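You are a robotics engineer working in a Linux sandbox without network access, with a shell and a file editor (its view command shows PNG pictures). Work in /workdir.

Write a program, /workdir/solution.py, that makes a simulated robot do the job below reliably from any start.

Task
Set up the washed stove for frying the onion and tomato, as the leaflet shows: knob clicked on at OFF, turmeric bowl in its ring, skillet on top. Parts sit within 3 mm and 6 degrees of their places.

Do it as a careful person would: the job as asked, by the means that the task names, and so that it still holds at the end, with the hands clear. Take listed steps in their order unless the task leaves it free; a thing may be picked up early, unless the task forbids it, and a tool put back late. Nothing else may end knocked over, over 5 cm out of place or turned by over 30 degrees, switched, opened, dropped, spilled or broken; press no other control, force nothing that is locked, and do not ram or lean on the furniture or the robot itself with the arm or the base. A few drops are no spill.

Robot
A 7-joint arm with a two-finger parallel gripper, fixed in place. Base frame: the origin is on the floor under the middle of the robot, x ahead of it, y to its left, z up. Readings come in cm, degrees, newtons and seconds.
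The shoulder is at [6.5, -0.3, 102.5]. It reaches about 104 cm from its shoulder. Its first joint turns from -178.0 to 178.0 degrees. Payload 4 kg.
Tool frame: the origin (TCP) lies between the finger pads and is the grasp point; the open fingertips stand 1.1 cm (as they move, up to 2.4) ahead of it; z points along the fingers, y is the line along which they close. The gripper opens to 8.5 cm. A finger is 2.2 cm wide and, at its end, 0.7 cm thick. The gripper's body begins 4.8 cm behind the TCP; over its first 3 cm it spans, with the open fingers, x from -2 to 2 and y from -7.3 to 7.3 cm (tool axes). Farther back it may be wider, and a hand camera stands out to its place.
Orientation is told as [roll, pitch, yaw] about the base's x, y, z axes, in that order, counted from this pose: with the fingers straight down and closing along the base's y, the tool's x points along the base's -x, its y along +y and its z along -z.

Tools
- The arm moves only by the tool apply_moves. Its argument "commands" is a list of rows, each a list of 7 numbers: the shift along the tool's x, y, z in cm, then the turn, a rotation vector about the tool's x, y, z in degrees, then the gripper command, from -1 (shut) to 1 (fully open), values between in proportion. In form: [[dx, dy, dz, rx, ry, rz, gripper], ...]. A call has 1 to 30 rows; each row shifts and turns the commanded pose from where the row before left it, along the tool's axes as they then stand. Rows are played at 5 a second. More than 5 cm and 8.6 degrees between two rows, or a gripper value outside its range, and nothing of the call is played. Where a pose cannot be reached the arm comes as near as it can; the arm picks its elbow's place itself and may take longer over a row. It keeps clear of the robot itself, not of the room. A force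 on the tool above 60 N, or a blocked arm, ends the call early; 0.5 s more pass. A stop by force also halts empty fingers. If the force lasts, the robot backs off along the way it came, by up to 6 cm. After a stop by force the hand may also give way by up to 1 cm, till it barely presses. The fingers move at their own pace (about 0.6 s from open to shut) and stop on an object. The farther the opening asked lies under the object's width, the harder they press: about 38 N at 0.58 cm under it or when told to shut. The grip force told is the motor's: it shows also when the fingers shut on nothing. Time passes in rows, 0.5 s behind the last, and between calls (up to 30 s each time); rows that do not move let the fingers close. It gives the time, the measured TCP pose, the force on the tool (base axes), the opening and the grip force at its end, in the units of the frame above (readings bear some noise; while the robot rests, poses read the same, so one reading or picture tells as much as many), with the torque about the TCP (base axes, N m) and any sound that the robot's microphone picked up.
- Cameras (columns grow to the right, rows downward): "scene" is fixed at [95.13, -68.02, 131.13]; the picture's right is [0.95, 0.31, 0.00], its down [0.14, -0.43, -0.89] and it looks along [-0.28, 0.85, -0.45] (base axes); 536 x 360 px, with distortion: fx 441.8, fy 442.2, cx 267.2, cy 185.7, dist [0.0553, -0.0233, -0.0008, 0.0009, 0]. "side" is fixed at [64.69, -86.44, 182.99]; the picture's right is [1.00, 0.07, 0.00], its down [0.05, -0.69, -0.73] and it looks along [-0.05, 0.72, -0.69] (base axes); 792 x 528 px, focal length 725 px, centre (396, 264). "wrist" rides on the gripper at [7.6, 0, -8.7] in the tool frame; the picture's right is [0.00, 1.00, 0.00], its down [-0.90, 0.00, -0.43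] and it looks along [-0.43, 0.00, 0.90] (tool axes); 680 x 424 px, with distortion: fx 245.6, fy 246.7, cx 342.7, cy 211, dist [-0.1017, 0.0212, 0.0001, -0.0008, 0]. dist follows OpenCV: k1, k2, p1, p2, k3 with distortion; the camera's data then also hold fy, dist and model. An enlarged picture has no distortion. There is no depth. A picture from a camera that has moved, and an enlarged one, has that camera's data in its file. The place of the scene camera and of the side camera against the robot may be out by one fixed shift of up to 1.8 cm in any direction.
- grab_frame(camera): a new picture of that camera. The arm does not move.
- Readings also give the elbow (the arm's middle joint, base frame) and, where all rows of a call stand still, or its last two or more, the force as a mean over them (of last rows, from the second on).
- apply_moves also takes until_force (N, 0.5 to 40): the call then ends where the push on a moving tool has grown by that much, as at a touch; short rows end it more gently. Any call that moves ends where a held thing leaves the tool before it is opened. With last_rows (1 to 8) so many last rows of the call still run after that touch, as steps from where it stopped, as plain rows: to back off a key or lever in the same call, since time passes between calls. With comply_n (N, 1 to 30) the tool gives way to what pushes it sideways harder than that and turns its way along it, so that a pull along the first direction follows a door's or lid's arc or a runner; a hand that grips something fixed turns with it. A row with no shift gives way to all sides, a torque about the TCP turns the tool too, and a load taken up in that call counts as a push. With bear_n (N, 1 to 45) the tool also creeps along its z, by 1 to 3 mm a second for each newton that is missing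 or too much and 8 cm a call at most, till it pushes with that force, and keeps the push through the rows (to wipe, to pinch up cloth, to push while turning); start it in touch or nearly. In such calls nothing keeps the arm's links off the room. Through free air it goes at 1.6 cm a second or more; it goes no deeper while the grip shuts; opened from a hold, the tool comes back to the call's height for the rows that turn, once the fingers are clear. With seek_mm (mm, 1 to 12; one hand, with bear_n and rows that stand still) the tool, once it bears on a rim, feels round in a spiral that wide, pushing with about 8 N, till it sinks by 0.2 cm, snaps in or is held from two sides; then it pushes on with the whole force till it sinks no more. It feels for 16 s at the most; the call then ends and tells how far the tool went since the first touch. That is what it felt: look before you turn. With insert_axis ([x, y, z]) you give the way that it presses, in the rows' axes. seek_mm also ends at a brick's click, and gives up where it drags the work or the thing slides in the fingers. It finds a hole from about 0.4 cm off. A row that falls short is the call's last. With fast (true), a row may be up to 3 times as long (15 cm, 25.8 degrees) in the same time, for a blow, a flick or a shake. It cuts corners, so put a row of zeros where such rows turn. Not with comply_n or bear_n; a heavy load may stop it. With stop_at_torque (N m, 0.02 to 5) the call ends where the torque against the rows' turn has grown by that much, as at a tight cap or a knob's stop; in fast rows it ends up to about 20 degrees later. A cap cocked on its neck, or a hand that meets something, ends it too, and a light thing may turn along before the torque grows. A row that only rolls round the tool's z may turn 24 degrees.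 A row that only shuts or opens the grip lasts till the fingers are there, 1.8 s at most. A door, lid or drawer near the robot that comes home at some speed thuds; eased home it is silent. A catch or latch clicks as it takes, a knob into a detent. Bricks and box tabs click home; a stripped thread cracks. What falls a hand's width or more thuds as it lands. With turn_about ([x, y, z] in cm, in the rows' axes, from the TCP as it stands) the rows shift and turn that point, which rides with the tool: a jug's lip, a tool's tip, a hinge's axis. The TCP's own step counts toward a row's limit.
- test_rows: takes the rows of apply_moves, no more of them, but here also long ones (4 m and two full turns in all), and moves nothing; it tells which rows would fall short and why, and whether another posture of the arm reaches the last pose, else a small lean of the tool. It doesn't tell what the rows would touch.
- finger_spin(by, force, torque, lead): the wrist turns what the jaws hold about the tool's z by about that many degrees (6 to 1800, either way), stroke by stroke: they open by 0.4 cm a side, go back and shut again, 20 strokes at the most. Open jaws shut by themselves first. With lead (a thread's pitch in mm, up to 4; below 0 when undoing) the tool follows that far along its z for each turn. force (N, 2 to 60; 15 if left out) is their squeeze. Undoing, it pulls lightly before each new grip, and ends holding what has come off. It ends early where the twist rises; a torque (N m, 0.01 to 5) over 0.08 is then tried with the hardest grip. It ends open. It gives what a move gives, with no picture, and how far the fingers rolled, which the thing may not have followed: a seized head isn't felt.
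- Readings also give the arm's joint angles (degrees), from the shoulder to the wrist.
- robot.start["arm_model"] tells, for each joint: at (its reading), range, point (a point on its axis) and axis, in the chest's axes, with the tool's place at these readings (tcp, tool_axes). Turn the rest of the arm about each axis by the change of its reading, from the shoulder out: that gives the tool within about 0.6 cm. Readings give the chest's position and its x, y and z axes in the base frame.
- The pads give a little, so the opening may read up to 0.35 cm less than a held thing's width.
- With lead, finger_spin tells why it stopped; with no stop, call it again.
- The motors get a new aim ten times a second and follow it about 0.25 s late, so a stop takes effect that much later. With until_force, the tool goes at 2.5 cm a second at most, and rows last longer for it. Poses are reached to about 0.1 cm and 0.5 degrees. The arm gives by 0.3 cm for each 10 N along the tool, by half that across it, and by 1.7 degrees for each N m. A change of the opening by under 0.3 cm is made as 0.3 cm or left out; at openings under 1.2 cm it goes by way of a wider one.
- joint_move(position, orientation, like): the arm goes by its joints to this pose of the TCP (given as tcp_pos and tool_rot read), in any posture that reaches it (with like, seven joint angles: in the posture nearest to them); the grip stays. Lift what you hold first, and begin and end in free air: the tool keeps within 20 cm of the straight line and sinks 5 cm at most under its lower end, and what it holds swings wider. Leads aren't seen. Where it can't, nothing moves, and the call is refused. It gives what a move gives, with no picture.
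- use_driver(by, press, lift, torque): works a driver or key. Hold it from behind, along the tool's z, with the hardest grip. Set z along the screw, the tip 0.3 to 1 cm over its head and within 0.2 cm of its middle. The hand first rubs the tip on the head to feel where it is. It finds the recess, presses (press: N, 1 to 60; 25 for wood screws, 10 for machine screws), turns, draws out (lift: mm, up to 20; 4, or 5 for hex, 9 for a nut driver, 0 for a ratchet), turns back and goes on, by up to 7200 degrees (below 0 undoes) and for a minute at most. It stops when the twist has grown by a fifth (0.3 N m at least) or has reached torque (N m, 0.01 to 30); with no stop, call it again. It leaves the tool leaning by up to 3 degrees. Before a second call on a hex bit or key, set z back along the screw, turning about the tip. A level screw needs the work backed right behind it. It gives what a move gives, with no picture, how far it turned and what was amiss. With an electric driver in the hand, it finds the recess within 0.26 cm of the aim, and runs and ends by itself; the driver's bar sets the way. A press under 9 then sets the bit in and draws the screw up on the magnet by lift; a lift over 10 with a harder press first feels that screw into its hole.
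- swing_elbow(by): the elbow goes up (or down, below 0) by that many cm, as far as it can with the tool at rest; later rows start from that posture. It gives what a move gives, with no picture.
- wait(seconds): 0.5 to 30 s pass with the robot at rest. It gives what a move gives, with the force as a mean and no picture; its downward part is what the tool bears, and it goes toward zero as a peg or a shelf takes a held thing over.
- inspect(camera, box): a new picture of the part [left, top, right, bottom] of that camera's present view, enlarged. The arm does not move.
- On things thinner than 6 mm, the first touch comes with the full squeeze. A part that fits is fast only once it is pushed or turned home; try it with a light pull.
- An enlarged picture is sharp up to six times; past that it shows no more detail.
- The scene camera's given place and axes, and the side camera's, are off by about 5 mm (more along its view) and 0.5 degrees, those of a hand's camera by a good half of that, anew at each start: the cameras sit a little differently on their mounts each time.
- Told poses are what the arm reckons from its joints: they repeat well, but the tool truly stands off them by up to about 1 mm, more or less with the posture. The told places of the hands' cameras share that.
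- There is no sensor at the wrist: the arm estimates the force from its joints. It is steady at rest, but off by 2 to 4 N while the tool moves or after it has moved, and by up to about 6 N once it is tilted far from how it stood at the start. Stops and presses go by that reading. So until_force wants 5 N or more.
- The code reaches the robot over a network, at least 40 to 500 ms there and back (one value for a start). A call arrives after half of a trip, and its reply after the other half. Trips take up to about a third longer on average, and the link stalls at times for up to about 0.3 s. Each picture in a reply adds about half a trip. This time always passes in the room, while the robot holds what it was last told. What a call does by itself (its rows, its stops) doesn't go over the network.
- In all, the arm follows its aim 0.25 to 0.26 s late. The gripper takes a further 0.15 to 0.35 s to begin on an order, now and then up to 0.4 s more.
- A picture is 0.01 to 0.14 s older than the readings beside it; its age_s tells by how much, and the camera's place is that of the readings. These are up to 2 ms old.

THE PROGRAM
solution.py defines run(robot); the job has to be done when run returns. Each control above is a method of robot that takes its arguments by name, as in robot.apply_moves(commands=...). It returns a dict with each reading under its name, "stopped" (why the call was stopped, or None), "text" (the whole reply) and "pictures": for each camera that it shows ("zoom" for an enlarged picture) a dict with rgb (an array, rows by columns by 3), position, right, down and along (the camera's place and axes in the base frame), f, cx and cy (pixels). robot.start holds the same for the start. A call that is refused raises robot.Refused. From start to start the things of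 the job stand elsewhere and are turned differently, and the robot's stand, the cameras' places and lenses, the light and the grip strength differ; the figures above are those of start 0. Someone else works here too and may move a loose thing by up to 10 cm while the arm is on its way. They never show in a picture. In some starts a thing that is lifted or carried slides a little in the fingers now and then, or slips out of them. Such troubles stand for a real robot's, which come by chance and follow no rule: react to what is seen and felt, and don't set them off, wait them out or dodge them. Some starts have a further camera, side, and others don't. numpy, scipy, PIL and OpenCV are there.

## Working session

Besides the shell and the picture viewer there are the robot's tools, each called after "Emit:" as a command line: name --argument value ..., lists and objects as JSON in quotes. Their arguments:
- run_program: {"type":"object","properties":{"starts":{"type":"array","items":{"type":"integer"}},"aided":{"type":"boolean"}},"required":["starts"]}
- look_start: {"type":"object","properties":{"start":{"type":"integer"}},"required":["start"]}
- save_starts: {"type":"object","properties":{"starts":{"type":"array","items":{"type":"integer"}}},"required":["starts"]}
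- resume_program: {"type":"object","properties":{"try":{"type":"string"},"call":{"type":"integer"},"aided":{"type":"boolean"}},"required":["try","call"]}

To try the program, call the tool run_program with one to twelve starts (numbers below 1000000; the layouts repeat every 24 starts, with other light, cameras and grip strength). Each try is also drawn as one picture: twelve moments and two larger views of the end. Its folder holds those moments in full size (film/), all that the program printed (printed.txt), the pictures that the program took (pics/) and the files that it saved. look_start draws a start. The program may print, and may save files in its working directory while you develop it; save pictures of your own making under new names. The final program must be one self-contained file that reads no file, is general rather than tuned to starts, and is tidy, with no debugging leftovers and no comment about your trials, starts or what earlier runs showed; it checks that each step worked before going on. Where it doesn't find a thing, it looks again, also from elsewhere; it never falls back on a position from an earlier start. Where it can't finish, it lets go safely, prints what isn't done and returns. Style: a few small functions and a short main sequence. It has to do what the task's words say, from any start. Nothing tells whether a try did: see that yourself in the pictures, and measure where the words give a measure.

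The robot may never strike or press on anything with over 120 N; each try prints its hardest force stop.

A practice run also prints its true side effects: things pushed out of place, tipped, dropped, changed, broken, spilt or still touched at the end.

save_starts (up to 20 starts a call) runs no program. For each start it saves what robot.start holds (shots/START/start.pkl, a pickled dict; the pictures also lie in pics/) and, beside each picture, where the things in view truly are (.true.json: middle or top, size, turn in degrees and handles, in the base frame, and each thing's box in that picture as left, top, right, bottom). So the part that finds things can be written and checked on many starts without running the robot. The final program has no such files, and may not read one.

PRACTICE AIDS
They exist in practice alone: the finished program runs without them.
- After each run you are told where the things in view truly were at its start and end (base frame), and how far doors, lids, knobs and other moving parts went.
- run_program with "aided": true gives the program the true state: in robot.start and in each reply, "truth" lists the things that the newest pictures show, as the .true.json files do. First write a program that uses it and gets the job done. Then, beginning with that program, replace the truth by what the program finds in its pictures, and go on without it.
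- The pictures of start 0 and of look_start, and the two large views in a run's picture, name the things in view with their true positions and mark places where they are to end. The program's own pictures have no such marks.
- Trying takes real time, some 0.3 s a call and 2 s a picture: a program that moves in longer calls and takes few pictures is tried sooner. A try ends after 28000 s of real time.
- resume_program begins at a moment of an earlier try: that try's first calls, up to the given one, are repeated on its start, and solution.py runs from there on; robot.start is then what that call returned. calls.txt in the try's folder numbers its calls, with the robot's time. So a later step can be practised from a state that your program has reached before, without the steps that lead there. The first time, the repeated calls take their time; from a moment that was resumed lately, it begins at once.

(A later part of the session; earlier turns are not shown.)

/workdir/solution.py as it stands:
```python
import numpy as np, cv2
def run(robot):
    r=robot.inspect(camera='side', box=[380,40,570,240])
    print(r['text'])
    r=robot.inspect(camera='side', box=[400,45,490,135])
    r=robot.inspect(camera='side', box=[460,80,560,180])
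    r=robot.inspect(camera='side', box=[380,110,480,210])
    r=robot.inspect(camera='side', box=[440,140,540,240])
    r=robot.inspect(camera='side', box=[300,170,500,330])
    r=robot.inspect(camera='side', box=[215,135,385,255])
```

```bash
cd /workdir; mkdir -p view; python3 -c "
import cv2,numpy as np
for c,(w,h) in [('scene',(480,320)),('wrist',(480,300))]:
    ims=[cv2.resize(cv2.imread(f'shots/{s}/pics/000_{c}.png'),(w,h),interpolation=cv2.INTER_AREA) for s in range(12)]
    cv2.imwrite(f'view/m_{c}.png',np.vstack([np.hstack(ims[i*3:i*3+3]) for i in range(4)]))
"
python3 -c "
import json,pickle,numpy as np
for s in range(24):
    d=pickle.load(open(f'shots/{s}/start.pkl','rb'))
    T={}
    for c in ['scene','wrist','side']:
        try:
            for t in json.load(open(f'shots/{s}/pics/000_{c}.true.json'))['things']: T[t['name']]=t
        except Exception as e: pass
    st=T['single-burner stove']; a=np.radians(st['yaw']); R=np.array([[np.cos(a),np.sin(a)],[-np.sin(a),np.cos(a)]])
    print(s,st['centre'][:2],st['yaw'],st['foot_top_z'][0],' | '.join('%s %s'%(n.split()[-1][:4],np.round(R@(np.array(t['centre'][:2])-st['centre'][:2])).astype(int)) for n,t in T.items() if t is not st), T['onion skillet']['yaw'], [ (k,p['rgb'].shape[:2],round(p['f'])) for k,p in d['pictures'].items()], d['pictures']['scene']['position'])
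"
```

```text
0 [58.4, 30.1] -45.0 74.0 ring [ 41 -13] | head [-19 -15] | ring [-30 -13] | spre [-43 -17] | stan [-29   5] | bowl [ 21 -11] | skil [36 11] | knob [-45   9] -38.0 [('scene', (360, 536), 442), ('wrist', (424, 680), 246), ('side', (528, 792), 725)] [ 95.13 -68.02 131.13]
1 [68.1, 33.2] -45.0 74.0 ring [ 42 -14] | head [-21 -13] | ring [-36  -9] | spre [-30 -17] | stan [-29   6] | bowl [ 23 -10] | skil [38 10] | knob [-52  -9] -30.0 [('scene', (360, 536), 422), ('wrist', (424, 680), 246), ('side', (528, 792), 725)] [ 99.83 -74.13 116.52]
2 [54.7, 45.4] -44.0 74.0 ring [ 38 -14] | head [-16 -23] | ring [-30 -17] | spre [-40 -17] | stan [-27   3] | bowl [ 24 -13] | skil [38  6] | knob [-45  -8] -47.0 [('scene', (360, 536), 487), ('wrist', (424, 680), 246), ('side', (528, 792), 591)] [  59.22 -103.5   114.87]
3 [62.6, 41.7] -44.0 74.0 ring [ 38 -17] | head [-23  -8] | ring [-27 -18] | spre [-17 -20] | stan [-34  12] | bowl [ 24 -16] | skil [35  4] | knob [-43  -5] -49.0 [('scene', (360, 536), 487), ('wrist', (424, 680), 246), ('side', (528, 792), 641)] [101.78 -88.82 136.99]
4 [64.8, 28.7] -46.0 74.0 ring [ 39 -17] | head [-19 -17] | ring [-32 -20] | spre [-28 -10] | stan [-28   3] | bowl [ 19 -19] | skil [35  8] | knob [-48   2] | drum [-71 -66] -43.0 [('scene', (360, 536), 438), ('wrist', (424, 680), 246), ('side', (528, 792), 725)] [ 81.2  -75.38 127.18]
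5 [54.9, 33.7] -45.0 74.0 ring [ 36 -12] | head [-19 -14] | ring [-30 -13] | spre [-39 -15] | stan [-27  11] | bowl [ 20 -13] | skil [39 10] | knob [-40  -7] -52.0 [('scene', (360, 536), 439), ('wrist', (424, 680), 246), ('side', (528, 792), 725)] [ 93.87 -67.17 121.35]
6 [58.4, 37.2] -45.0 74.0 ring [ 40 -12] | head [-45 -21] | ring [-32 -14] | spre [-44  -5] | stan [-26   7] | bowl [23 -7] | skil [34 11] | knob [-45  15] -40.0 [('scene', (360, 536), 419), ('wrist', (424, 680), 246), ('side', (528, 792), 725)] [ 84.31 -63.35 134.24]
7 [63.5, 27.5] -43.0 74.0 ring [ 34 -16] | head [-20 -17] | ring [-30 -10] | spre [-49 -13] | stan [-26   8] | bowl [ 18 -19] | skil [38  7] | knob [-46   7] -40.0 [('scene', (360, 536), 402), ('wrist', (424, 680), 246), ('side', (528, 792), 725)] [ 71.59 -79.02 130.04]
8 [66.1, 24.2] -44.0 74.0 ring [ 40 -16] | head [-20 -13] | ring [-29  -9] | spre [-32 -16] | stan [-27  11] | bowl [ 23 -10] | skil [38  7] | knob [-46   7] -45.0 [('scene', (360, 536), 487), ('wrist', (424, 680), 246), ('side', (528, 792), 725)] [  69.19 -111.58  146.43]
9 [55.7, 27.6] -44.0 74.0 ring [ 31 -15] | head [-24 -10] | ring [-38  -7] | spre [-33 -20] | stan [-28   8] | bowl [19 -9] | skil [35  8] | knob [-47  -3] | leaf [ 0 32] -45.0 [('scene', (360, 536), 487), ('wrist', (424, 680), 246), ('side', (528, 792), 725)] [  88.52 -104.58  141.47]
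10 [65.5, 30.1] -45.0 74.0 ring [ 41 -12] | head [-22 -16] | ring [-37 -19] | spre [-47   3] | stan [-24  -1] | bowl [22 -5] | skil [35 10] | knob [-38   7] -44.0 [('scene', (360, 536), 433), ('wrist', (424, 680), 246), ('side', (528, 792), 725)] [ 87.22 -69.03 130.16]
11 [56.9, 27.6] -45.0 74.0 ring [37 -7] | head [-43  -5] | ring [-20  -7] | spre [-50  -8] | stan [-30  13] | bowl [20 -4] | skil [34 14] | knob [-48   5] -41.0 [('scene', (360, 536), 487), ('wrist', (424, 680), 246), ('side', (528, 792), 565)] [  77.76 -108.31  118.27]
12 [59.0, 31.6] -44.0 74.0 ring [ 41 -12] | head [-19 -10] | ring [-33 -17] | spre [-47  -4] | stan [-27   5] | bowl [26 -9] | skil [36 15] | knob [-48 -15] 38.0 [('scene', (360, 536), 487), ('wrist', (424, 680), 246), ('side', (528, 792), 539)] [ 66.24 -96.72 148.56]
13 [67.3, 31.7] -45.0 74.0 ring [ 41 -13] | head [-36 -17] | ring [-18 -21] | spre [-49   0] | stan [-25   5] | bowl [ 23 -12] | skil [37  8] | knob [-27 -19] -42.0 [('scene', (360, 536), 487), ('wrist', (424, 680), 246), ('side', (528, 792), 700)] [ 102.18 -106.77  123.45]
14 [52.2, 25.8] -36.0 74.0 ring [ 38 -18] | head [-53  -4] | ring [-33  -2] | spre [-47  16] | stan [-30  17] | bowl [ 20 -18] | skil [38  8] | knob [-42  -4] -42.0 [('scene', (360, 536), 447), ('wrist', (424, 680), 246), ('side', (528, 792), 725)] [ 53.11 -83.24 114.81]
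15 [59.3, 23.2] -45.0 74.0 ring [ 35 -14] | head [-20 -12] | ring [-29  -9] | spre [-41 -12] | stan [-28  10] | bowl [ 20 -14] | skil [33 10] | knob [-44  -4] -38.0 [('scene', (360, 536), 487), ('wrist', (424, 680), 246), ('side', (528, 792), 603)] [  72.14 -115.36  129.22]
16 [61.6, 31.6] -45.0 74.0 ring [ 49 -10] | head [-19  -4] | ring [-31 -18] | spre [-31  -6] | stan [-30  14] | bowl [21 -7] | skil [35 13] | knob [-39  -8] -39.0 [('scene', (360, 536), 487), ('wrist', (424, 680), 246), ('side', (528, 792), 507)] [ 94.16 -92.94 147.84]
17 [59.5, 24.1] -44.0 74.0 ring [ 39 -12] | head [-29 -16] | ring [-26  -7] | spre [-40  -3] | stan [-26   9] | bowl [20 -9] | skil [39  7] | knob [-44   9] -45.0 [('scene', (360, 536), 407), ('wrist', (424, 680), 246), ('side', (528, 792), 725)] [ 64.44 -80.52 128.74]
18 [55.1, 37.3] -39.0 74.0 ring [ 39 -17] | head [-22 -12] | ring [-35 -10] | spre [-37  23] | stan [-26   8] | bowl [ 19 -11] | skil [38  8] | knob [-40   1] -38.0 [('scene', (360, 536), 487), ('wrist', (424, 680), 246), ('side', (528, 792), 627)] [  85.8  -103.28  119.43]
19 [62.8, 22.5] -42.0 74.0 ring [ 42 -11] | head [-20  -8] | ring [-30 -10] | spre [-50  10] | stan [-26  13] | bowl [ 26 -11] | skil [35 11] | knob [-44  -2] -44.0 [('scene', (360, 536), 438), ('wrist', (424, 680), 246), ('side', (528, 792), 650)] [ 98.44 -69.48 128.5 ]
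20 [57.9, 36.2] -46.0 74.0 ring [ 39 -10] | head [-22 -10] | ring [-37 -13] | spre [-18  -2] | stan [-28  12] | bowl [ 20 -12] | skil [38 12] | knob [-40  -1] -40.0 [('scene', (360, 536), 431), ('wrist', (424, 680), 246), ('side', (528, 792), 535)] [ 63.06 -68.37 129.76]
21 [58.3, 31.6] -45.0 74.0 ring [ 37 -16] | head [-19 -16] | ring [-29 -17] | spre [-41  -9] | stan [-28   7] | bowl [ 20 -17] | skil [38  8] | knob [-49  -6] -40.0 [('scene', (360, 536), 418), ('wrist', (424, 680), 246), ('side', (528, 792), 540)] [ 59.06 -72.87 133.47]
22 [57.1, 44.8] -43.0 74.0 ring [ 45 -20] | head [-22 -21] | ring [-34 -19] | spre [-35 -10] | stan [-27   7] | bowl [ 26 -15] | skil [35  5] | knob [-46  -9] -33.0 [('scene', (360, 536), 487), ('wrist', (424, 680), 246), ('side', (528, 792), 725)] [ 87.05 -98.2  121.81]
23 [65.5, 23.1] -45.0 74.0 ring [ 43 -15] | head [-21 -16] | ring [-33 -15] | spre [ -8 -20] | stan [-27   7] | bowl [ 20 -10] | skil [35 10] | knob [-43 -14] -38.0 [('scene', (360, 536), 487), ('wrist', (424, 680), 246), ('side', (528, 792), 573)] [  93.72 -115.9   129.99]
```

View /workdir/view/m_scene.png

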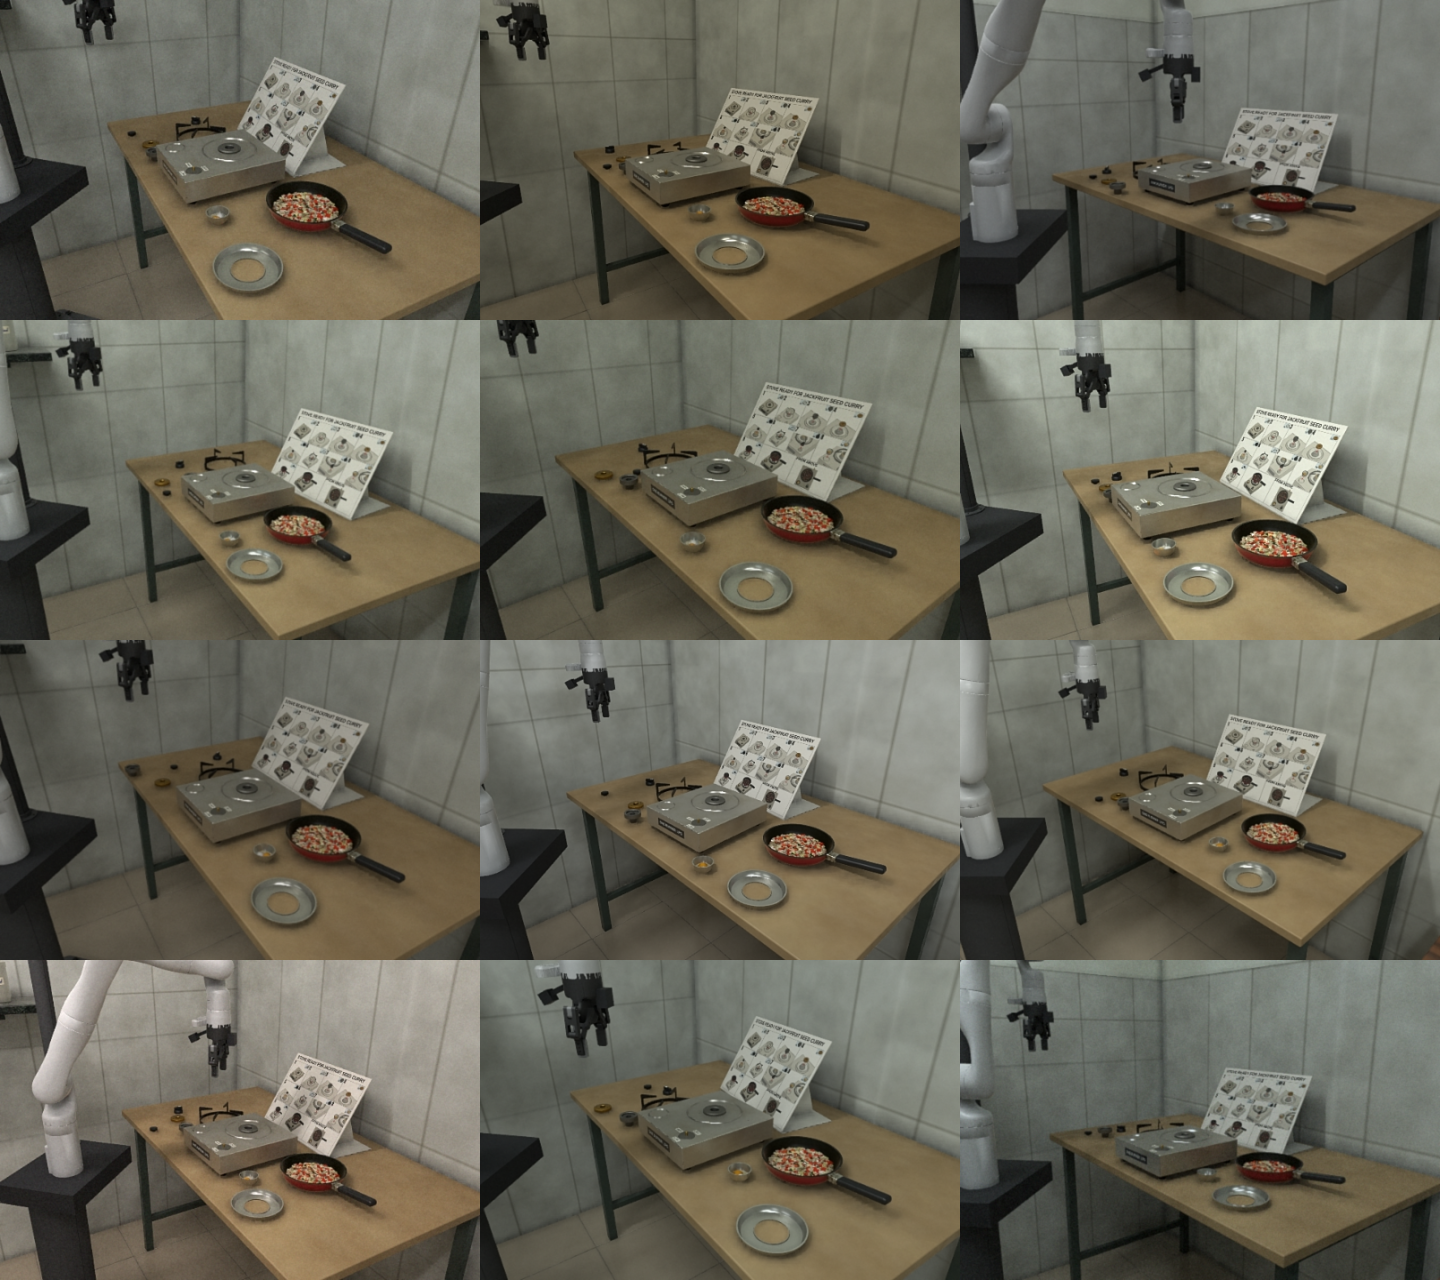

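```bash
mkdir -p /workdir/dev && cd /workdir/dev && cat > lib0.py <<'E'
import numpy as np, cv2
from scipy.spatial.transform import Rotation as Rot
R0=np.diag([-1.,1,-1])
def rot_of(r): return Rot.from_euler('xyz',r['tool_rot'],degrees=True).as_matrix()@R0
def hand(psi,tilt,spin=0):
    return Rot.from_euler('ZY',[psi,-tilt],degrees=True).as_matrix()@np.diag([1.,-1,-1])@Rot.from_euler('z',spin,degrees=True).as_matrix()
CAM=np.array([7.6,0,-8.7])
class Arm:
    def __init__(s,robot):
        s.r=robot; s.last=robot.start; s.grip=1.0
        s.p=np.array(s.last['tcp_pos'],float); s.R=rot_of(s.last)
        x=s.R[:,0]; z=s.R[:,2]; y=s.R[:,1]
        psi=np.degrees(np.arctan2(y[0],-y[1])); rad=np.degrees(np.arctan2(s.p[1],s.p[0]-6))
        psi=rad+(psi-rad+180)%360-180
        s.a=np.array([psi,np.degrees(np.arcsin(x[2])),0.])
    def rows(s,p,a,step=4.5,turn=8):
        a=np.array(list(a)+[0]*(3-len(a)),float); p=np.array(p,float)
        n=max(1,int(np.ceil(max(np.linalg.norm(p-s.p)/step,np.linalg.norm(a-s.a)*1.1/turn))))
        rows=[]; P,R=s.p,s.R
        for i in range(1,n+1):
            P2=s.p+(p-s.p)*i/n; R2=hand(*(s.a+(a-s.a)*i/n))
            rows.append([*map(float,R.T@(P2-P)),*map(float,Rot.from_matrix(R.T@R2).as_rotvec(degrees=True)),s.grip]); P,R=P2,R2
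        return rows,p,a
    def go(s,p,a=None,step=4.5,turn=8,**kw):
        a=s.a if a is None else a
        rows,p,a=s.rows(p,a,step,turn)
        for i in range(0,len(rows),30):
            s.last=s.r.apply_moves(commands=rows[i:i+30],**kw)
            if s.last['stopped']: break
        s.p,s.a,s.R=p,a,hand(*a)
        e=np.array(s.last['tcp_pos'])-p; er=Rot.from_matrix(rot_of(s.last)@s.R.T).as_rotvec(degrees=True)
        print('go',p.round(2),a.round(1),'err',e.round(2),er.round(2),s.last['stopped'],s.last['joint angles'],s.last['ft_force'],list(s.last.get('pictures',{})))
        if s.last['stopped'] or np.linalg.norm(e)>0.8:
            print(s.last['text']); s.p=np.array(s.last['tcp_pos'],float); s.R=rot_of(s.last)
        return s.last
    def jaw(s,gap):
        s.grip=float(np.clip(gap/4.25-1,-1,1))
        s.last=s.r.apply_moves(commands=[[0,0,0,0,0,0,s.grip]]); print('jaw',gap,s.last['finger_gap'],s.last['gripper_force']); return s.last
    def view(s,target,dist,psi,lean=0):
        """camera looks at target from dist, leaning outward by lean"""
        R=hand(psi,25.5+lean); d=R@np.array([-.43,0,.903])
        return s.go(np.array(target)-d*dist-R@CAM,(psi,25.5+lean))
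    def zoom(s,target,radius,cam='wrist'):
        pic=s.r.start['pictures']['wrist']; R=rot_of(s.last); c=np.array(s.last['tcp_pos'])+R@CAM
        v=R.T@(np.array(target)-c); X=np.array([v[1],-.903*v[0]-.43*v[2],-.43*v[0]+.903*v[2]])
        u=X[:2]/X[2]; r2=u@u; u=u*(1-.1017*r2+.0212*r2*r2)*246+[342.7,211]; h=radius/X[2]*246
        return s.r.inspect(camera='wrist',box=[int(max(0,u[0]-h*1.6)),int(max(0,u[1]-h)),int(min(680,u[0]+h*1.6)),int(min(424,u[1]+h))])
def radial(p): return float(np.degrees(np.arctan2(p[1],p[0]-6)))
E
cat > e1.py <<'E'
def run(robot):
    A=Arm(robot)
    T={t['name']:t for t in robot.start['truth']} if isinstance(robot.start['truth'],list) else robot.start['truth']
    print(robot.start['truth'])
    st=np.array(T['single-burner stove']['centre']); a=np.radians(T['single-burner stove']['yaw'])
    ex=np.array([np.cos(a),np.sin(a),0]); ey=np.array([-np.sin(a),np.cos(a),0])
    top=np.array([st[0],st[1],82.2])
    r=A.view(top,36,45); print(r['text'])
    r=robot.grab_frame(camera='wrist'); print(r['text'], r.keys())
    r=A.zoom(top,18); print(r['text'], {k:v for k,v in r['pictures']['zoom'].items() if k!='rgb'})
    L=top+ey*27+[0,0,5]
    A.view(L,42,45,45); robot.grab_frame(camera='wrist')
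    A.zoom(L,16)
    for dx in(-12,0,12):
        for dz in(-7,5): A.zoom(L+ex*dx+[0,0,dz]+ey*dz*.4,6)
    for name,P,rad in [('hub',top+ey*3.5,8),('spindle',top+ex*8-ey*11,3),('bowlring',top-ex*8-ey*11,4)]:
        A.view(P,18,45); A.zoom(P,rad); print(name)
    A.go(A.p+[0,0,10])
    for n in ['burner head','flame ring','flame spreader','gas knob','pronged stand','turmeric bowl','drip ring']:
        P=np.array(T[n]['centre']); d=24 if T[n]['size'][0]<10 else 30
        A.view(P,d,radial(P)); A.zoom(P,T[n]['size'][0]*.62); print(n)
E
cat lib0.py e1.py > ../solution.py
```

```text
(no output)
```

Emit:
run_program --starts '[0]' --aided true

```text
start 0: the program ran to its end; ended at 36 s after 33 calls; force stops 0; side effects: none; picture: runs/004_start0/film.png
truly, at the start (base frame, cm): single-burner stove middle [58.4, 30.1, 78.6], turned -45.0 degrees; drip ring middle [78.0, -7.7, 74.7], turned 110.0 degrees; burner head middle [34.3, 33.0, 75.8], turned 22.0 degrees; flame ring middle [27.6, 41.9, 74.7], turned -4.0 degrees; flame spreader middle [16.0, 48.5, 74.8], turned 78.0 degrees; pronged stand middle [41.4, 53.6, 76.7], turned -40.0 degrees; turmeric bowl middle [65.7, 7.2, 75.3], turned 99.0 degrees; onion skillet middle [91.3, 12.5, 76.8], turned -38.0 degrees; gas knob middle [33.0, 68.0, 75.3], turned 82.0 degrees
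truly, at the end (base frame, cm): single-burner stove middle [58.4, 30.1, 78.6], turned -45.0 degrees; drip ring middle [78.0, -7.7, 74.7], turned 110.0 degrees; burner head middle [34.3, 33.0, 75.8], turned 22.0 degrees; flame ring middle [27.6, 41.9, 74.7], turned -4.0 degrees; flame spreader middle [16.0, 48.5, 74.8], turned 78.0 degrees; pronged stand middle [41.4, 53.6, 76.7], turned -40.0 degrees; turmeric bowl middle [65.7, 7.2, 75.3], turned 99.0 degrees; onion skillet middle [91.3, 12.5, 76.8], turned -38.0 degrees; gas knob middle [33.0, 68.0, 75.3], turned 82.0 degrees
, 36.3]
elbow: [17.21, 10.1, 141.79]
joints allow a turn about the tool's z of: [240.0, -150.0]
chest position: [0.01, -0.02, 102.47]
chest axes: [[1.0, 0.0, 0.0], [0.0, 1.0, 0.0], [0.0, 0.0, 1.0]]
taken dict_keys(['stopped', 'text', 'taken', 'truth', 'pictures'])
1.58 times; it has an f, cx and cy of its own {'position': array([ 58.31,  30.23, 118.22]), 'right': array([ 0.7052, -0.709 ,  0.0019]), 'down': array([-0.709 , -0.7052, -0.0041]), 'along': array([ 0.0042,  0.0015, -1.    ]), 'f': 388.1, 'cx': 340.2, 'cy': 211.7, 'age_s': 0.023}
go [ 60.48  32.18 106.82] [45.  70.5  0. ] err [ 0.04 -0.03  0.08] [0.09 0.09 0.18] None [31.1, 22.3, 16.4, 118.8, -132.5, 42.1, 144.9] [-2.3, 1.0, -0.4] []
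go [58.66 30.36 89.08] [45.  25.5  0. ] err [ 0.1 -0.1  0. ] [ 0.12  0.26 -0.27] None [47.3, 37.7, 34.4, 95.9, -52.7, 38.1, 60.5] [0.9, 0.4, 1.0] []
hub
go [54.07 14.45 89.08] [45.  25.5  0. ] err [-0.02 -0.03  0.06] [ 0.07 -0.07  0.  ] None [30.4, 27.3, 31.8, 113.8, -58.5, 36.5, 87.9] [-1.9, 0.1, -0.8] []
spindle
go [42.75 25.77 89.08] [45.  25.5  0. ] err [0.01 0.04 0.06] [ 0.01 -0.13 -0.04] None [53.9, 19.5, 29.1, 126.3, -56.2, 19.7, 67.5] [0.1, -0.2, -0.4] []
bowlring
go [42.75 25.77 99.08] [45.  25.5  0. ] err [-0.03  0.    0.01] [ 0.13 -0.01  0.04] None [73.7, 8.9, 49.4, 116.9, -26.3, 35.4, 37.7] [-1.3, 1.5, -1.0] []
go [32.26 30.62 88.68] [49.4 25.5  0. ] err [-0.01 -0.   -0.01] [-0.19 -0.07 -0.17] None [73.5, 15.0, 29.0, 134.5, -50.6, 10.4, 50.6] [0.0, -0.4, 0.5] []
burner head
go [26.17 39.12 87.58] [62.7 25.5  0. ] err [-0.05  0.04 -0.06] [-0.17 -0.11 -0.11] None [80.3, 20.1, 22.0, 129.0, -49.6, 10.3, 48.8] [0.0, 0.1, -1.5] []
flame ring
go [15.37 45.43 87.68] [78.3 25.5  0. ] err [-0.01  0.14 -0.01] [-0.15 -0.24 -0.28] None [97.2, 22.4, 24.0, 124.7, -46.1, 12.9, 44.7] [-0.7, -0.8, -0.8] []
flame spreader
go [31.85 65.09 88.18] [68.3 25.5  0. ] err [ 0.11 -0.03  0.02] [ 0.07  0.17 -0.26] None [86.3, 48.1, 34.9, 76.8, -41.8, 40.4, 28.6] [-0.2, -1.0, -0.6] []
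gas knob
go [39.67 50.99 95.58] [56.6 25.5  0. ] err [-0.02  0.04 -0.01] [-0.05 -0.08 -0.  ] None [82.9, 33.3, 41.8, 91.8, -37.7, 41.1, 29.9] [-1.2, 0.2, 0.8] []
pronged stand
go [62.59  6.83 88.18] [ 6.9 25.5  0. ] err [-0.03  0.01  0.02] [-0.02  0.2   0.02] None [36.3, 36.4, 44.5, 105.6, -56.7, 31.5, 49.2] [-0.4, 0.3, -0.1] []
turmeric bowl
go [74.88 -7.37 93.58] [-6.1 25.5  0. ] err [-0.12 -0.02 -0.07] [ 0.2   0.18 -0.21] None [19.7, 47.8, 52.2, 75.4, -51.6, 52.2, 32.9] [-1.0, -0.2, -0.2] []
drip ring
```

```bash
cd /workdir; ls runs/004_start0/pics | grep png | tr '\n' ' '; head -c 3500 runs/004_start0/printed.txt | tail -c 2000
```

```text
000_scene.png 000_side.png 000_wrist.png 002_wrist.png 003_zoom.png 006_wrist.png 007_zoom.png 008_zoom.png 009_zoom.png 010_zoom.png 011_zoom.png 013_zoom.png 014_zoom.png 016_zoom.png 019_zoom.png 021_zoom.png 025_zoom.png 027_zoom.png 029_zoom.png 032_zoom.png 034_zoom.png 037_zoom.png 039_zoom.png 6]
ft_torque: [0.09, -0.08, 0.07]
finger_gap: 8.51
gripper_force: 0.0
joint angles: [44.2, 20.6, 29.0, 84.4, -25.3, 56.1, 36.3]
elbow: [17.21, 10.1, 141.79]
joints allow a turn about the tool's z of: [240.0, -150.0]
chest position: [0.01, -0.02, 102.47]
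chest axes: [[1.0, 0.0, 0.0], [0.0, 1.0, 0.0], [0.0, 0.0, 1.0]]
taken dict_keys(['stopped', 'text', 'taken', 'truth', 'pictures'])
1.58 times; it has an f, cx and cy of its own {'position': array([ 58.31,  30.23, 118.22]), 'right': array([ 0.7052, -0.709 ,  0.0019]), 'down': array([-0.709 , -0.7052, -0.0041]), 'along': array([ 0.0042,  0.0015, -1.    ]), 'f': 388.1, 'cx': 340.2, 'cy': 211.7, 'age_s': 0.023}
go [ 60.48  32.18 106.82] [45.  70.5  0. ] err [ 0.04 -0.03  0.08] [0.09 0.09 0.18] None [31.1, 22.3, 16.4, 118.8, -132.5, 42.1, 144.9] [-2.3, 1.0, -0.4] []
go [58.66 30.36 89.08] [45.  25.5  0. ] err [ 0.1 -0.1  0. ] [ 0.12  0.26 -0.27] None [47.3, 37.7, 34.4, 95.9, -52.7, 38.1, 60.5] [0.9, 0.4, 1.0] []
hub
go [54.07 14.45 89.08] [45.  25.5  0. ] err [-0.02 -0.03  0.06] [ 0.07 -0.07  0.  ] None [30.4, 27.3, 31.8, 113.8, -58.5, 36.5, 87.9] [-1.9, 0.1, -0.8] []
spindle
go [42.75 25.77 89.08] [45.  25.5  0. ] err [0.01 0.04 0.06] [ 0.01 -0.13 -0.04] None [53.9, 19.5, 29.1, 126.3, -56.2, 19.7, 67.5] [0.1, -0.2, -0.4] []
bowlring
go [42.75 25.77 99.08] [45.  25.5  0. ] err [-0.03  0.    0.01] [ 0.13 -0.01  0.04] None [73.7, 8.9, 49.4, 116.9, -26.3, 35.4, 37.7] [-1.3, 1.5, -1.0] []
go [32.26 30.62 88.68] [49.4 25.5  0. ] err [-0.01 -0.   -0.01] [-0.19 -0.07 -0.17] None [73.5, 15.0, 29.0, 134.5, -50.6, 10.4, 50.6] [0.0, -0.4, 0.5] []
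burner head
go [26.17 39.12 87.58] [62.7 25.5  0. ] err [-0.05  0.04 -0.06] [-0.17 -0.11 -0.11] None [80.3, 20.1, 22.0, 129.0, -49.6, 10.3, 48.8] [0.0, 0.1, -1.5] []
flame ring
go [15.37 45.43 87.68] [78.3 25.5  0. ] err [-0.01  0.14 -0.01] [-0.15 -0.24 -0.28] None [97.2, 22.4, 24.0, 124.7, -46.1, 12.9, 44.7] [-0.7, -0.8, -0.8] []
flame spreader
go [31.85 65.09 88.18] [68.3 25.5  0. ] err [
```

View /workdir/runs/004_start0/pics/002_wrist.png

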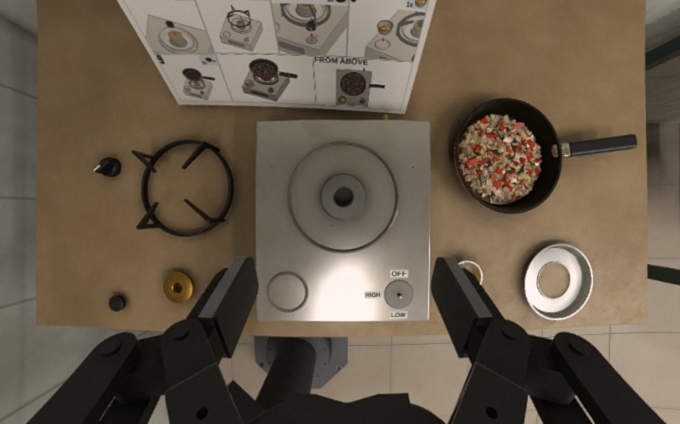

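```bash
cd /workdir; cat > dev/mont.py <<'E'
import sys,cv2,numpy as np
out,cols,scale=sys.argv[1],int(sys.argv[2]),float(sys.argv[3])
ims=[cv2.imread(f) for f in sys.argv[4:]]
h,w=ims[0].shape[:2]; w,h=int(w*scale),int(h*scale)
ims=[cv2.resize(i,(w,h),interpolation=cv2.INTER_AREA if scale<1 else cv2.INTER_CUBIC) for i in ims]
for i,f in zip(ims,sys.argv[4:]): cv2.putText(i,f.split('/')[-1][:12],(3,12),0,.4,(0,255,255),1)
while len(ims)%cols: ims.append(ims[0]*0)
cv2.imwrite(out,np.vstack([np.hstack(ims[i:i+cols]) for i in range(0,len(ims),cols)]))
E
P=runs/004_start0/pics; python3 dev/mont.py view/a.png 2 1 $P/007_zoom.png $P/008_zoom.png $P/009_zoom.png $P/010_zoom.png $P/011_zoom.png $P/013_zoom.png;  python3 dev/mont.py view/b.png 2 1 $P/016_zoom.png $P/019_zoom.png $P/021_zoom.png $P/025_zoom.png $P/027_zoom.png $P/029_zoom.png; python3 dev/mont.py view/c.png 2 1 $P/032_zoom.png $P/034_zoom.png $P/037_zoom.png $P/039_zoom.png; cat runs/004_start0/calls.txt | tr '\n' ';'
```

```text
1 4.5 s apply_moves;2 4.7 s grab_frame;3 5.0 s inspect;4 8.2 s apply_moves;5 8.4 s grab_frame;6 8.8 s inspect;7 9.2 s inspect;8 9.5 s inspect;9 9.8 s inspect;10 10.1 s inspect;11 10.5 s inspect;12 10.8 s inspect;13 13.4 s apply_moves;14 13.7 s inspect;15 15.6 s apply_moves;16 15.8 s inspect;17 17.5 s apply_moves;18 17.7 s inspect;19 19.1 s apply_moves;20 20.9 s apply_moves;21 21.2 s inspect;22 22.8 s apply_moves;23 23.0 s inspect;24 24.4 s apply_moves;25 24.7 s inspect;26 26.9 s apply_moves;27 27.1 s inspect;28 29.5 s apply_moves;29 29.8 s inspect;30 33.8 s apply_moves;31 34.0 s inspect;32 35.8 s apply_moves;33 36.0 s inspect;
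```

View /workdir/view/a.png

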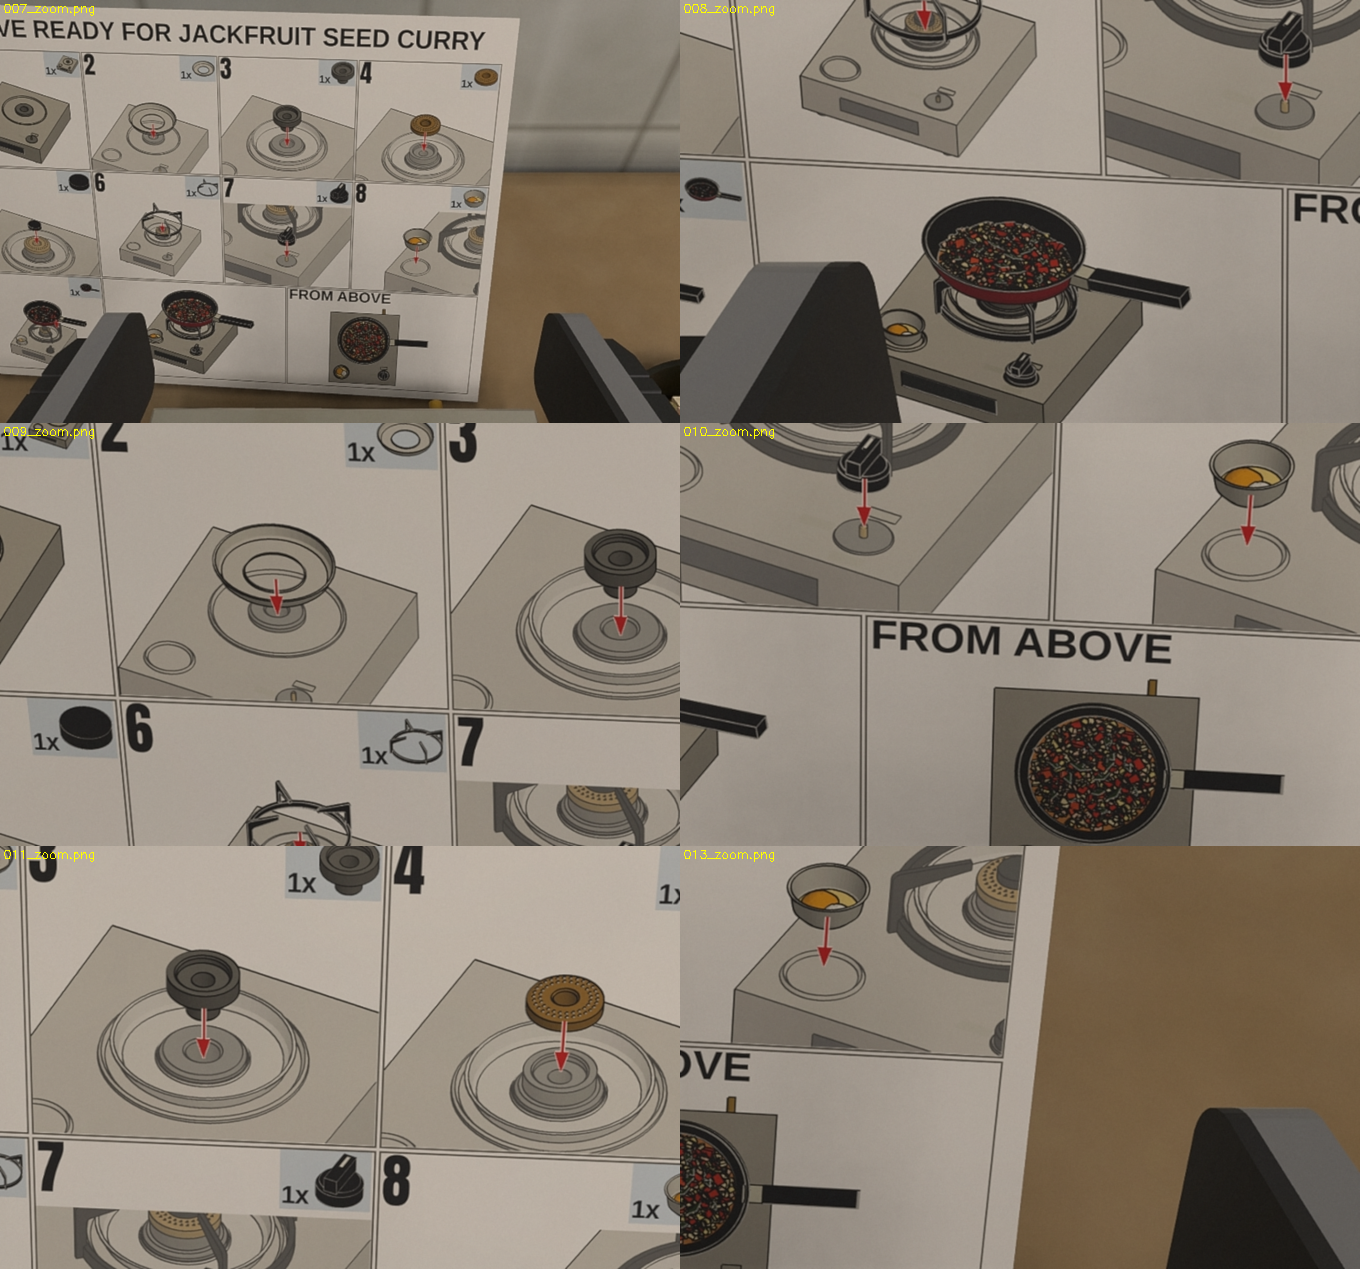

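View /workdir/view/b.png

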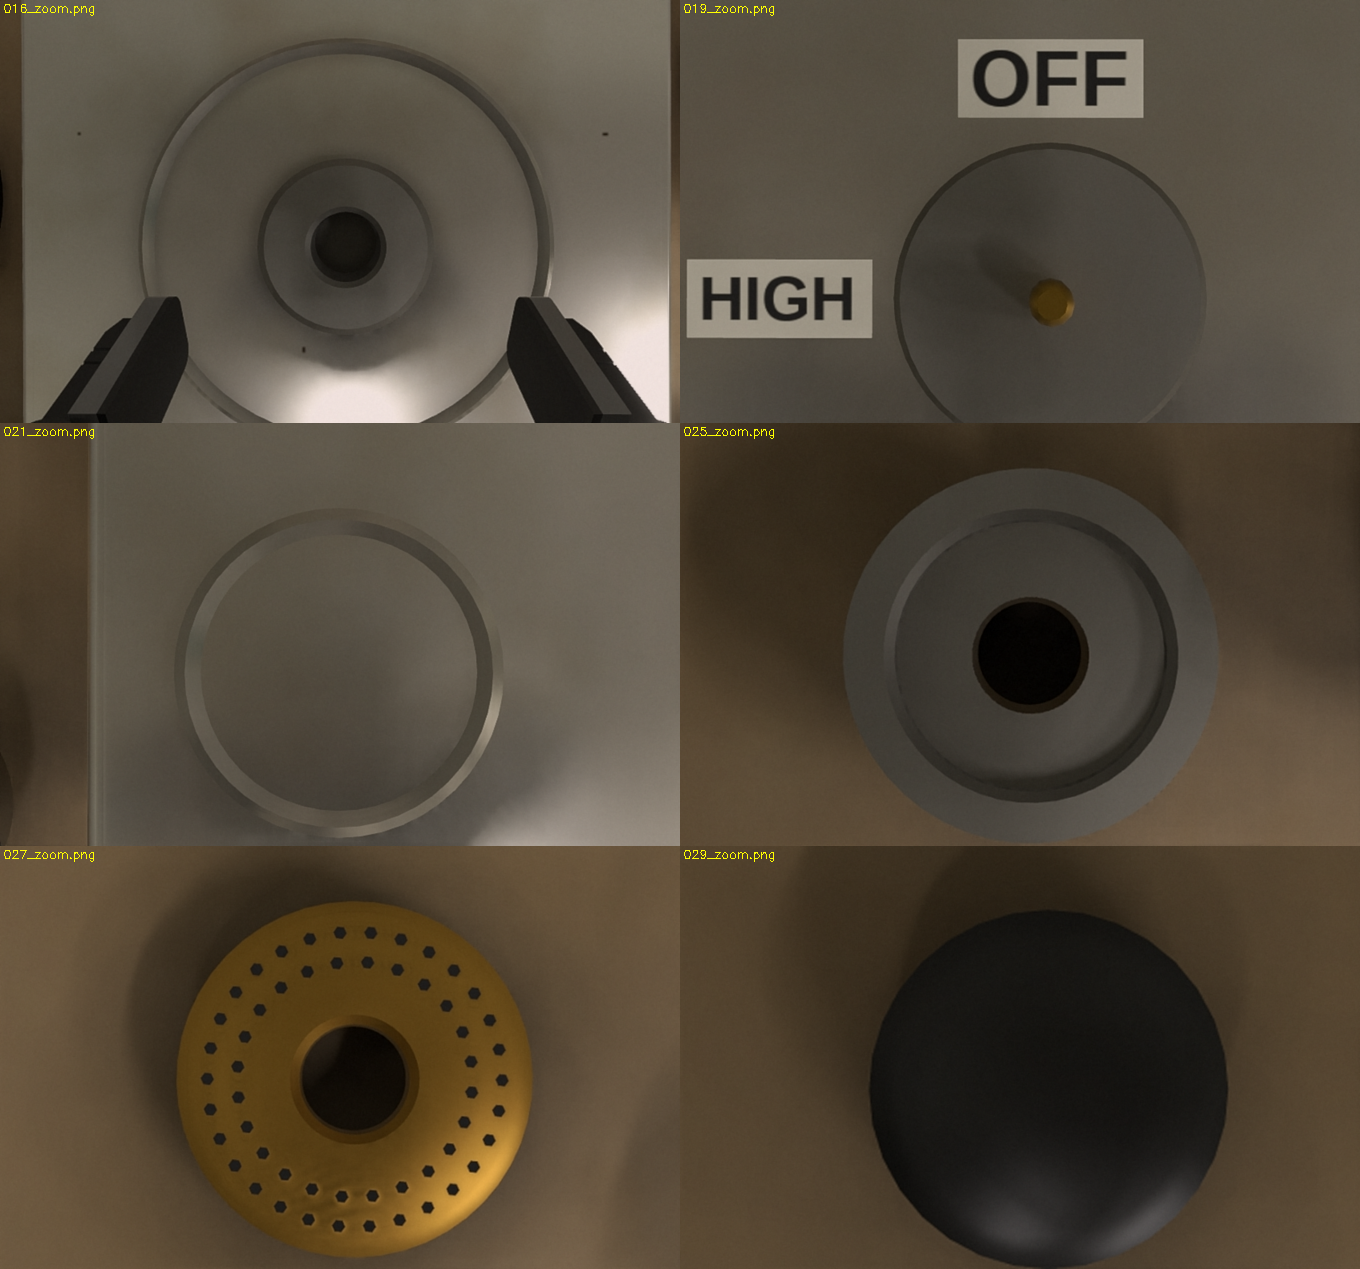

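View /workdir/view/c.png

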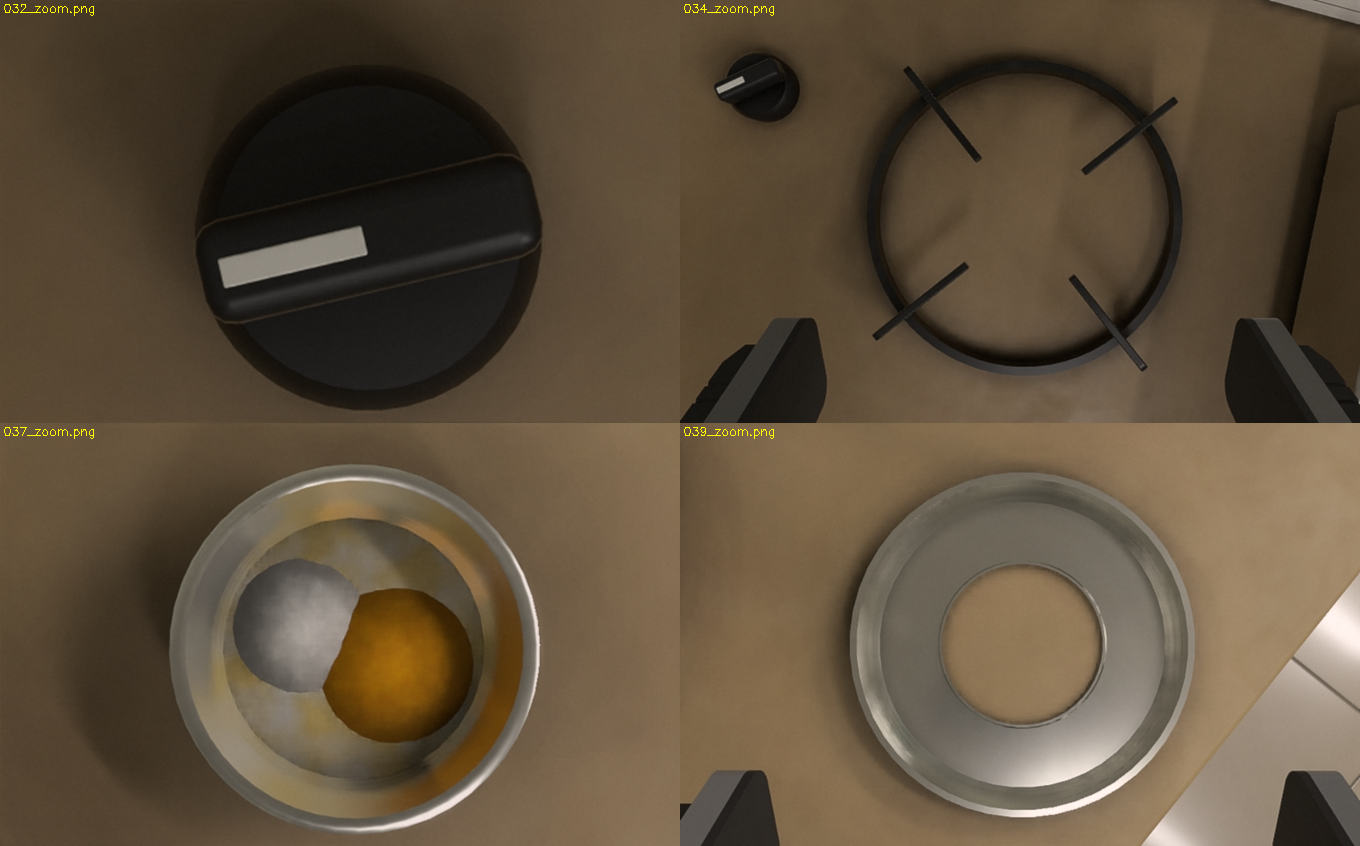

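```bash
cd /workdir/dev && sed -i "s/pic=s.r.start\['pictures'\]\['wrist'\]; //" lib0.py && cat > e2.py <<'E'
import pickle
def run(robot):
    A=Arm(robot); out=[]
    T={t['name']:t for t in robot.start['truth']}
    st=np.array(T['single-burner stove']['centre']); a=np.radians(T['single-burner stove']['yaw'])
    ex=np.array([np.cos(a),np.sin(a),0]); ey=np.array([-np.sin(a),np.cos(a),0])
    top=np.array([st[0],st[1],82.2])
    def snap(name,P,rad):
        r=A.zoom(P,rad) if rad else robot.grab_frame(camera='wrist')
        out.append(dict(name=name,pic=list(r['pictures'].values())[0],p=A.last['tcp_pos'],R=rot_of(A.last),gap=A.last['finger_gap']))
    for psi,lean,d in [(45,0,36),(135,0,30),(-45,0,30),(-100,-20,32),(45,-22,30),(30,30,34)]:
        A.view(top,d,psi,lean); snap('stove',top,0); snap('stove',top,16); snap('hub',top+ey*4,8); snap('spindle',top+ex*8.3-ey*11.7,5); snap('bowlring',top-ex*8.3-ey*11.2,4.5)
    for n in ['flame spreader','flame ring','burner head','gas knob','pronged stand','turmeric bowl','drip ring','onion skillet']:
        P=np.array(T[n]['centre']); big=T[n]['size'][0]>10
        psi=radial(P)
        for lean,d,dp in [(0,30 if big else 22,0),(35,30,0),(62,38,10)]:
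            if n=='onion skillet' and lean==0: lean=18; d=36
            if n in('flame spreader','flame ring','burner head') and lean>0: dp=-45 if n=='flame spreader' else 40
            A.go([A.p[0],A.p[1],max(A.p[2],96)])
            A.view(P,d,psi+dp,lean); snap(n,P,T[n]['size'][0]*(.62 if n!='onion skillet' else .45)); print(n)
    pickle.dump(out,open('views.pkl','wb'))
E
cat lib0.py e2.py > ../solution.py
```

```text
(no output)
```

Emit:
run_program --starts '[0]' --aided true

```text
start 0: the program crashed; ended at 54 s after 46 calls; force stops 0; side effects: none; picture: runs/005_start0/film.png
truly, at the start (base frame, cm): single-burner stove middle [58.4, 30.1, 78.6], turned -45.0 degrees; drip ring middle [78.0, -7.7, 74.7], turned 110.0 degrees; burner head middle [34.3, 33.0, 75.8], turned 22.0 degrees; flame ring middle [27.6, 41.9, 74.7], turned -4.0 degrees; flame spreader middle [16.0, 48.5, 74.8], turned 78.0 degrees; pronged stand middle [41.4, 53.6, 76.7], turned -40.0 degrees; turmeric bowl middle [65.7, 7.2, 75.3], turned 99.0 degrees; onion skillet middle [91.3, 12.5, 76.8], turned -38.0 degrees; gas knob middle [33.0, 68.0, 75.3], turned 82.0 degrees
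truly, at the end (base frame, cm): single-burner stove middle [58.4, 30.1, 78.6], turned -45.0 degrees; drip ring middle [78.0, -7.7, 74.7], turned 110.0 degrees; burner head middle [34.3, 33.0, 75.8], turned 22.0 degrees; flame ring middle [27.6, 41.9, 74.7], turned -4.0 degrees; flame spreader middle [16.0, 48.5, 74.8], turned 78.0 degrees; pronged stand middle [41.4, 53.6, 76.7], turned -40.0 degrees; turmeric bowl middle [65.7, 7.2, 75.3], turned 99.0 degrees; onion skillet middle [91.3, 12.5, 76.8], turned -38.0 degrees; gas knob middle [33.0, 68.0, 75.3], turned 82.0 degrees
 39.8, 40.6, -31.2, 92.8, 27.2] [-0.7, -1.0, 0.1] []
go [ 46.14  23.02 100.45] [30.  55.5  0. ] err [-0.01  0.02  0.05] [-0.1   0.06 -0.18] None [16.2, 5.5, -14.4, 141.5, -3.7, -22.3, 4.2] [0.7, 1.4, -1.8] []
go [ 46.14  23.02 100.45] [30.  55.5  0. ] err [0.02 0.06 0.07] [-0.15  0.14 -0.18] None [16.2, 5.5, -14.4, 141.4, -3.6, -22.1, 4.2] [0.6, 1.4, -1.7] []
go [15.37 45.44 85.68] [78.3 25.5  0. ] err [-0.01  0.06  0.04] [ 0.02  0.09 -0.11] None [82.1, 24.2, 5.2, 125.6, -27.1, 5.3, 26.8] [-0.5, 0.3, -0.9] []
flame spreader
go [15.37 45.44 96.  ] [78.3 25.5  0. ] err [ 0.08  0.07 -0.04] [ 0.02  0.09 -0.11] None [98.2, 12.1, 23.9, 117.7, -13.6, 26.3, 13.3] [-1.1, 0.8, -1.1] []
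go [ 4.81 41.14 88.47] [33.3 60.5  0. ] err [0.15 0.09 0.09] [ 0.14 -0.03  0.02] None [104.4, 49.4, -39.0, 123.6, 82.3, 90.8, -170.2] [-0.5, 1.2, -0.9] []
flame spreader
go [ 4.81 41.14 96.  ] [33.3 60.5  0. ] err [0.19 0.08 0.05] [ 0.08  0.05 -0.08] None [98.1, 39.8, -47.9, 121.5, 77.6, 94.6, -158.7] [-1.2, 0.8, -0.9] []
go [-5.06 34.64 84.65] [33.3 87.5  0. ] err [7.15 4.78 8.21] [-10.66  16.33   0.05] None [110.7, 49.8, -41.9, 121.4, 76.7, 101.9, -172.1] [1.1, 2.0, 0.0] []
time_s: 52.8
tcp_pos: [2.09, 39.42, 92.86]
tool_rot: [-0.2, 68.0, -146.8]
ft_force: [1.1, 2.0, 0.0]
ft_torque: [-0.04, 0.18, 0.16]
finger_gap: 8.51
gripper_force: 0.2
joint angles: [110.7, 49.8, -41.9, 121.4, 76.7, 101.9, -172.1]
elbow: [-4.6, 30.1, 130.0]
out of reach, approached as far as the arm can: row 2 (row 2: the arm would meet the robot's body; short by 3.6 cm and 6.0 degrees)
joints allow a turn about the tool's z of: [0.0, -350.0]
chest position: [0.01, -0.02, 102.47]
chest axes: [[1.0, 0.0, 0.0], [0.0, 1.0, 0.0], [0.0, 0.0, 1.0]]
flame spreader
Traceback (most recent call last):
  File "solution.py", line 67, in run
    A.go([A.p[0],A.p[1],max(A.p[2],96)])
    ~~~~^^^^^^^^^^^^^^^^^^^^^^^^^^^^^^^^
  File "solution.py", line 28, in go
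    s.last=s.r.apply_moves(commands=rows[i:i+30],**kw)
           ~~~~~~~~~~~~~~~^^^^^^^^^^^^^^^^^^^^^^^^^^^^
Refused: row 1 steps farther than a row can; nothing moved
```

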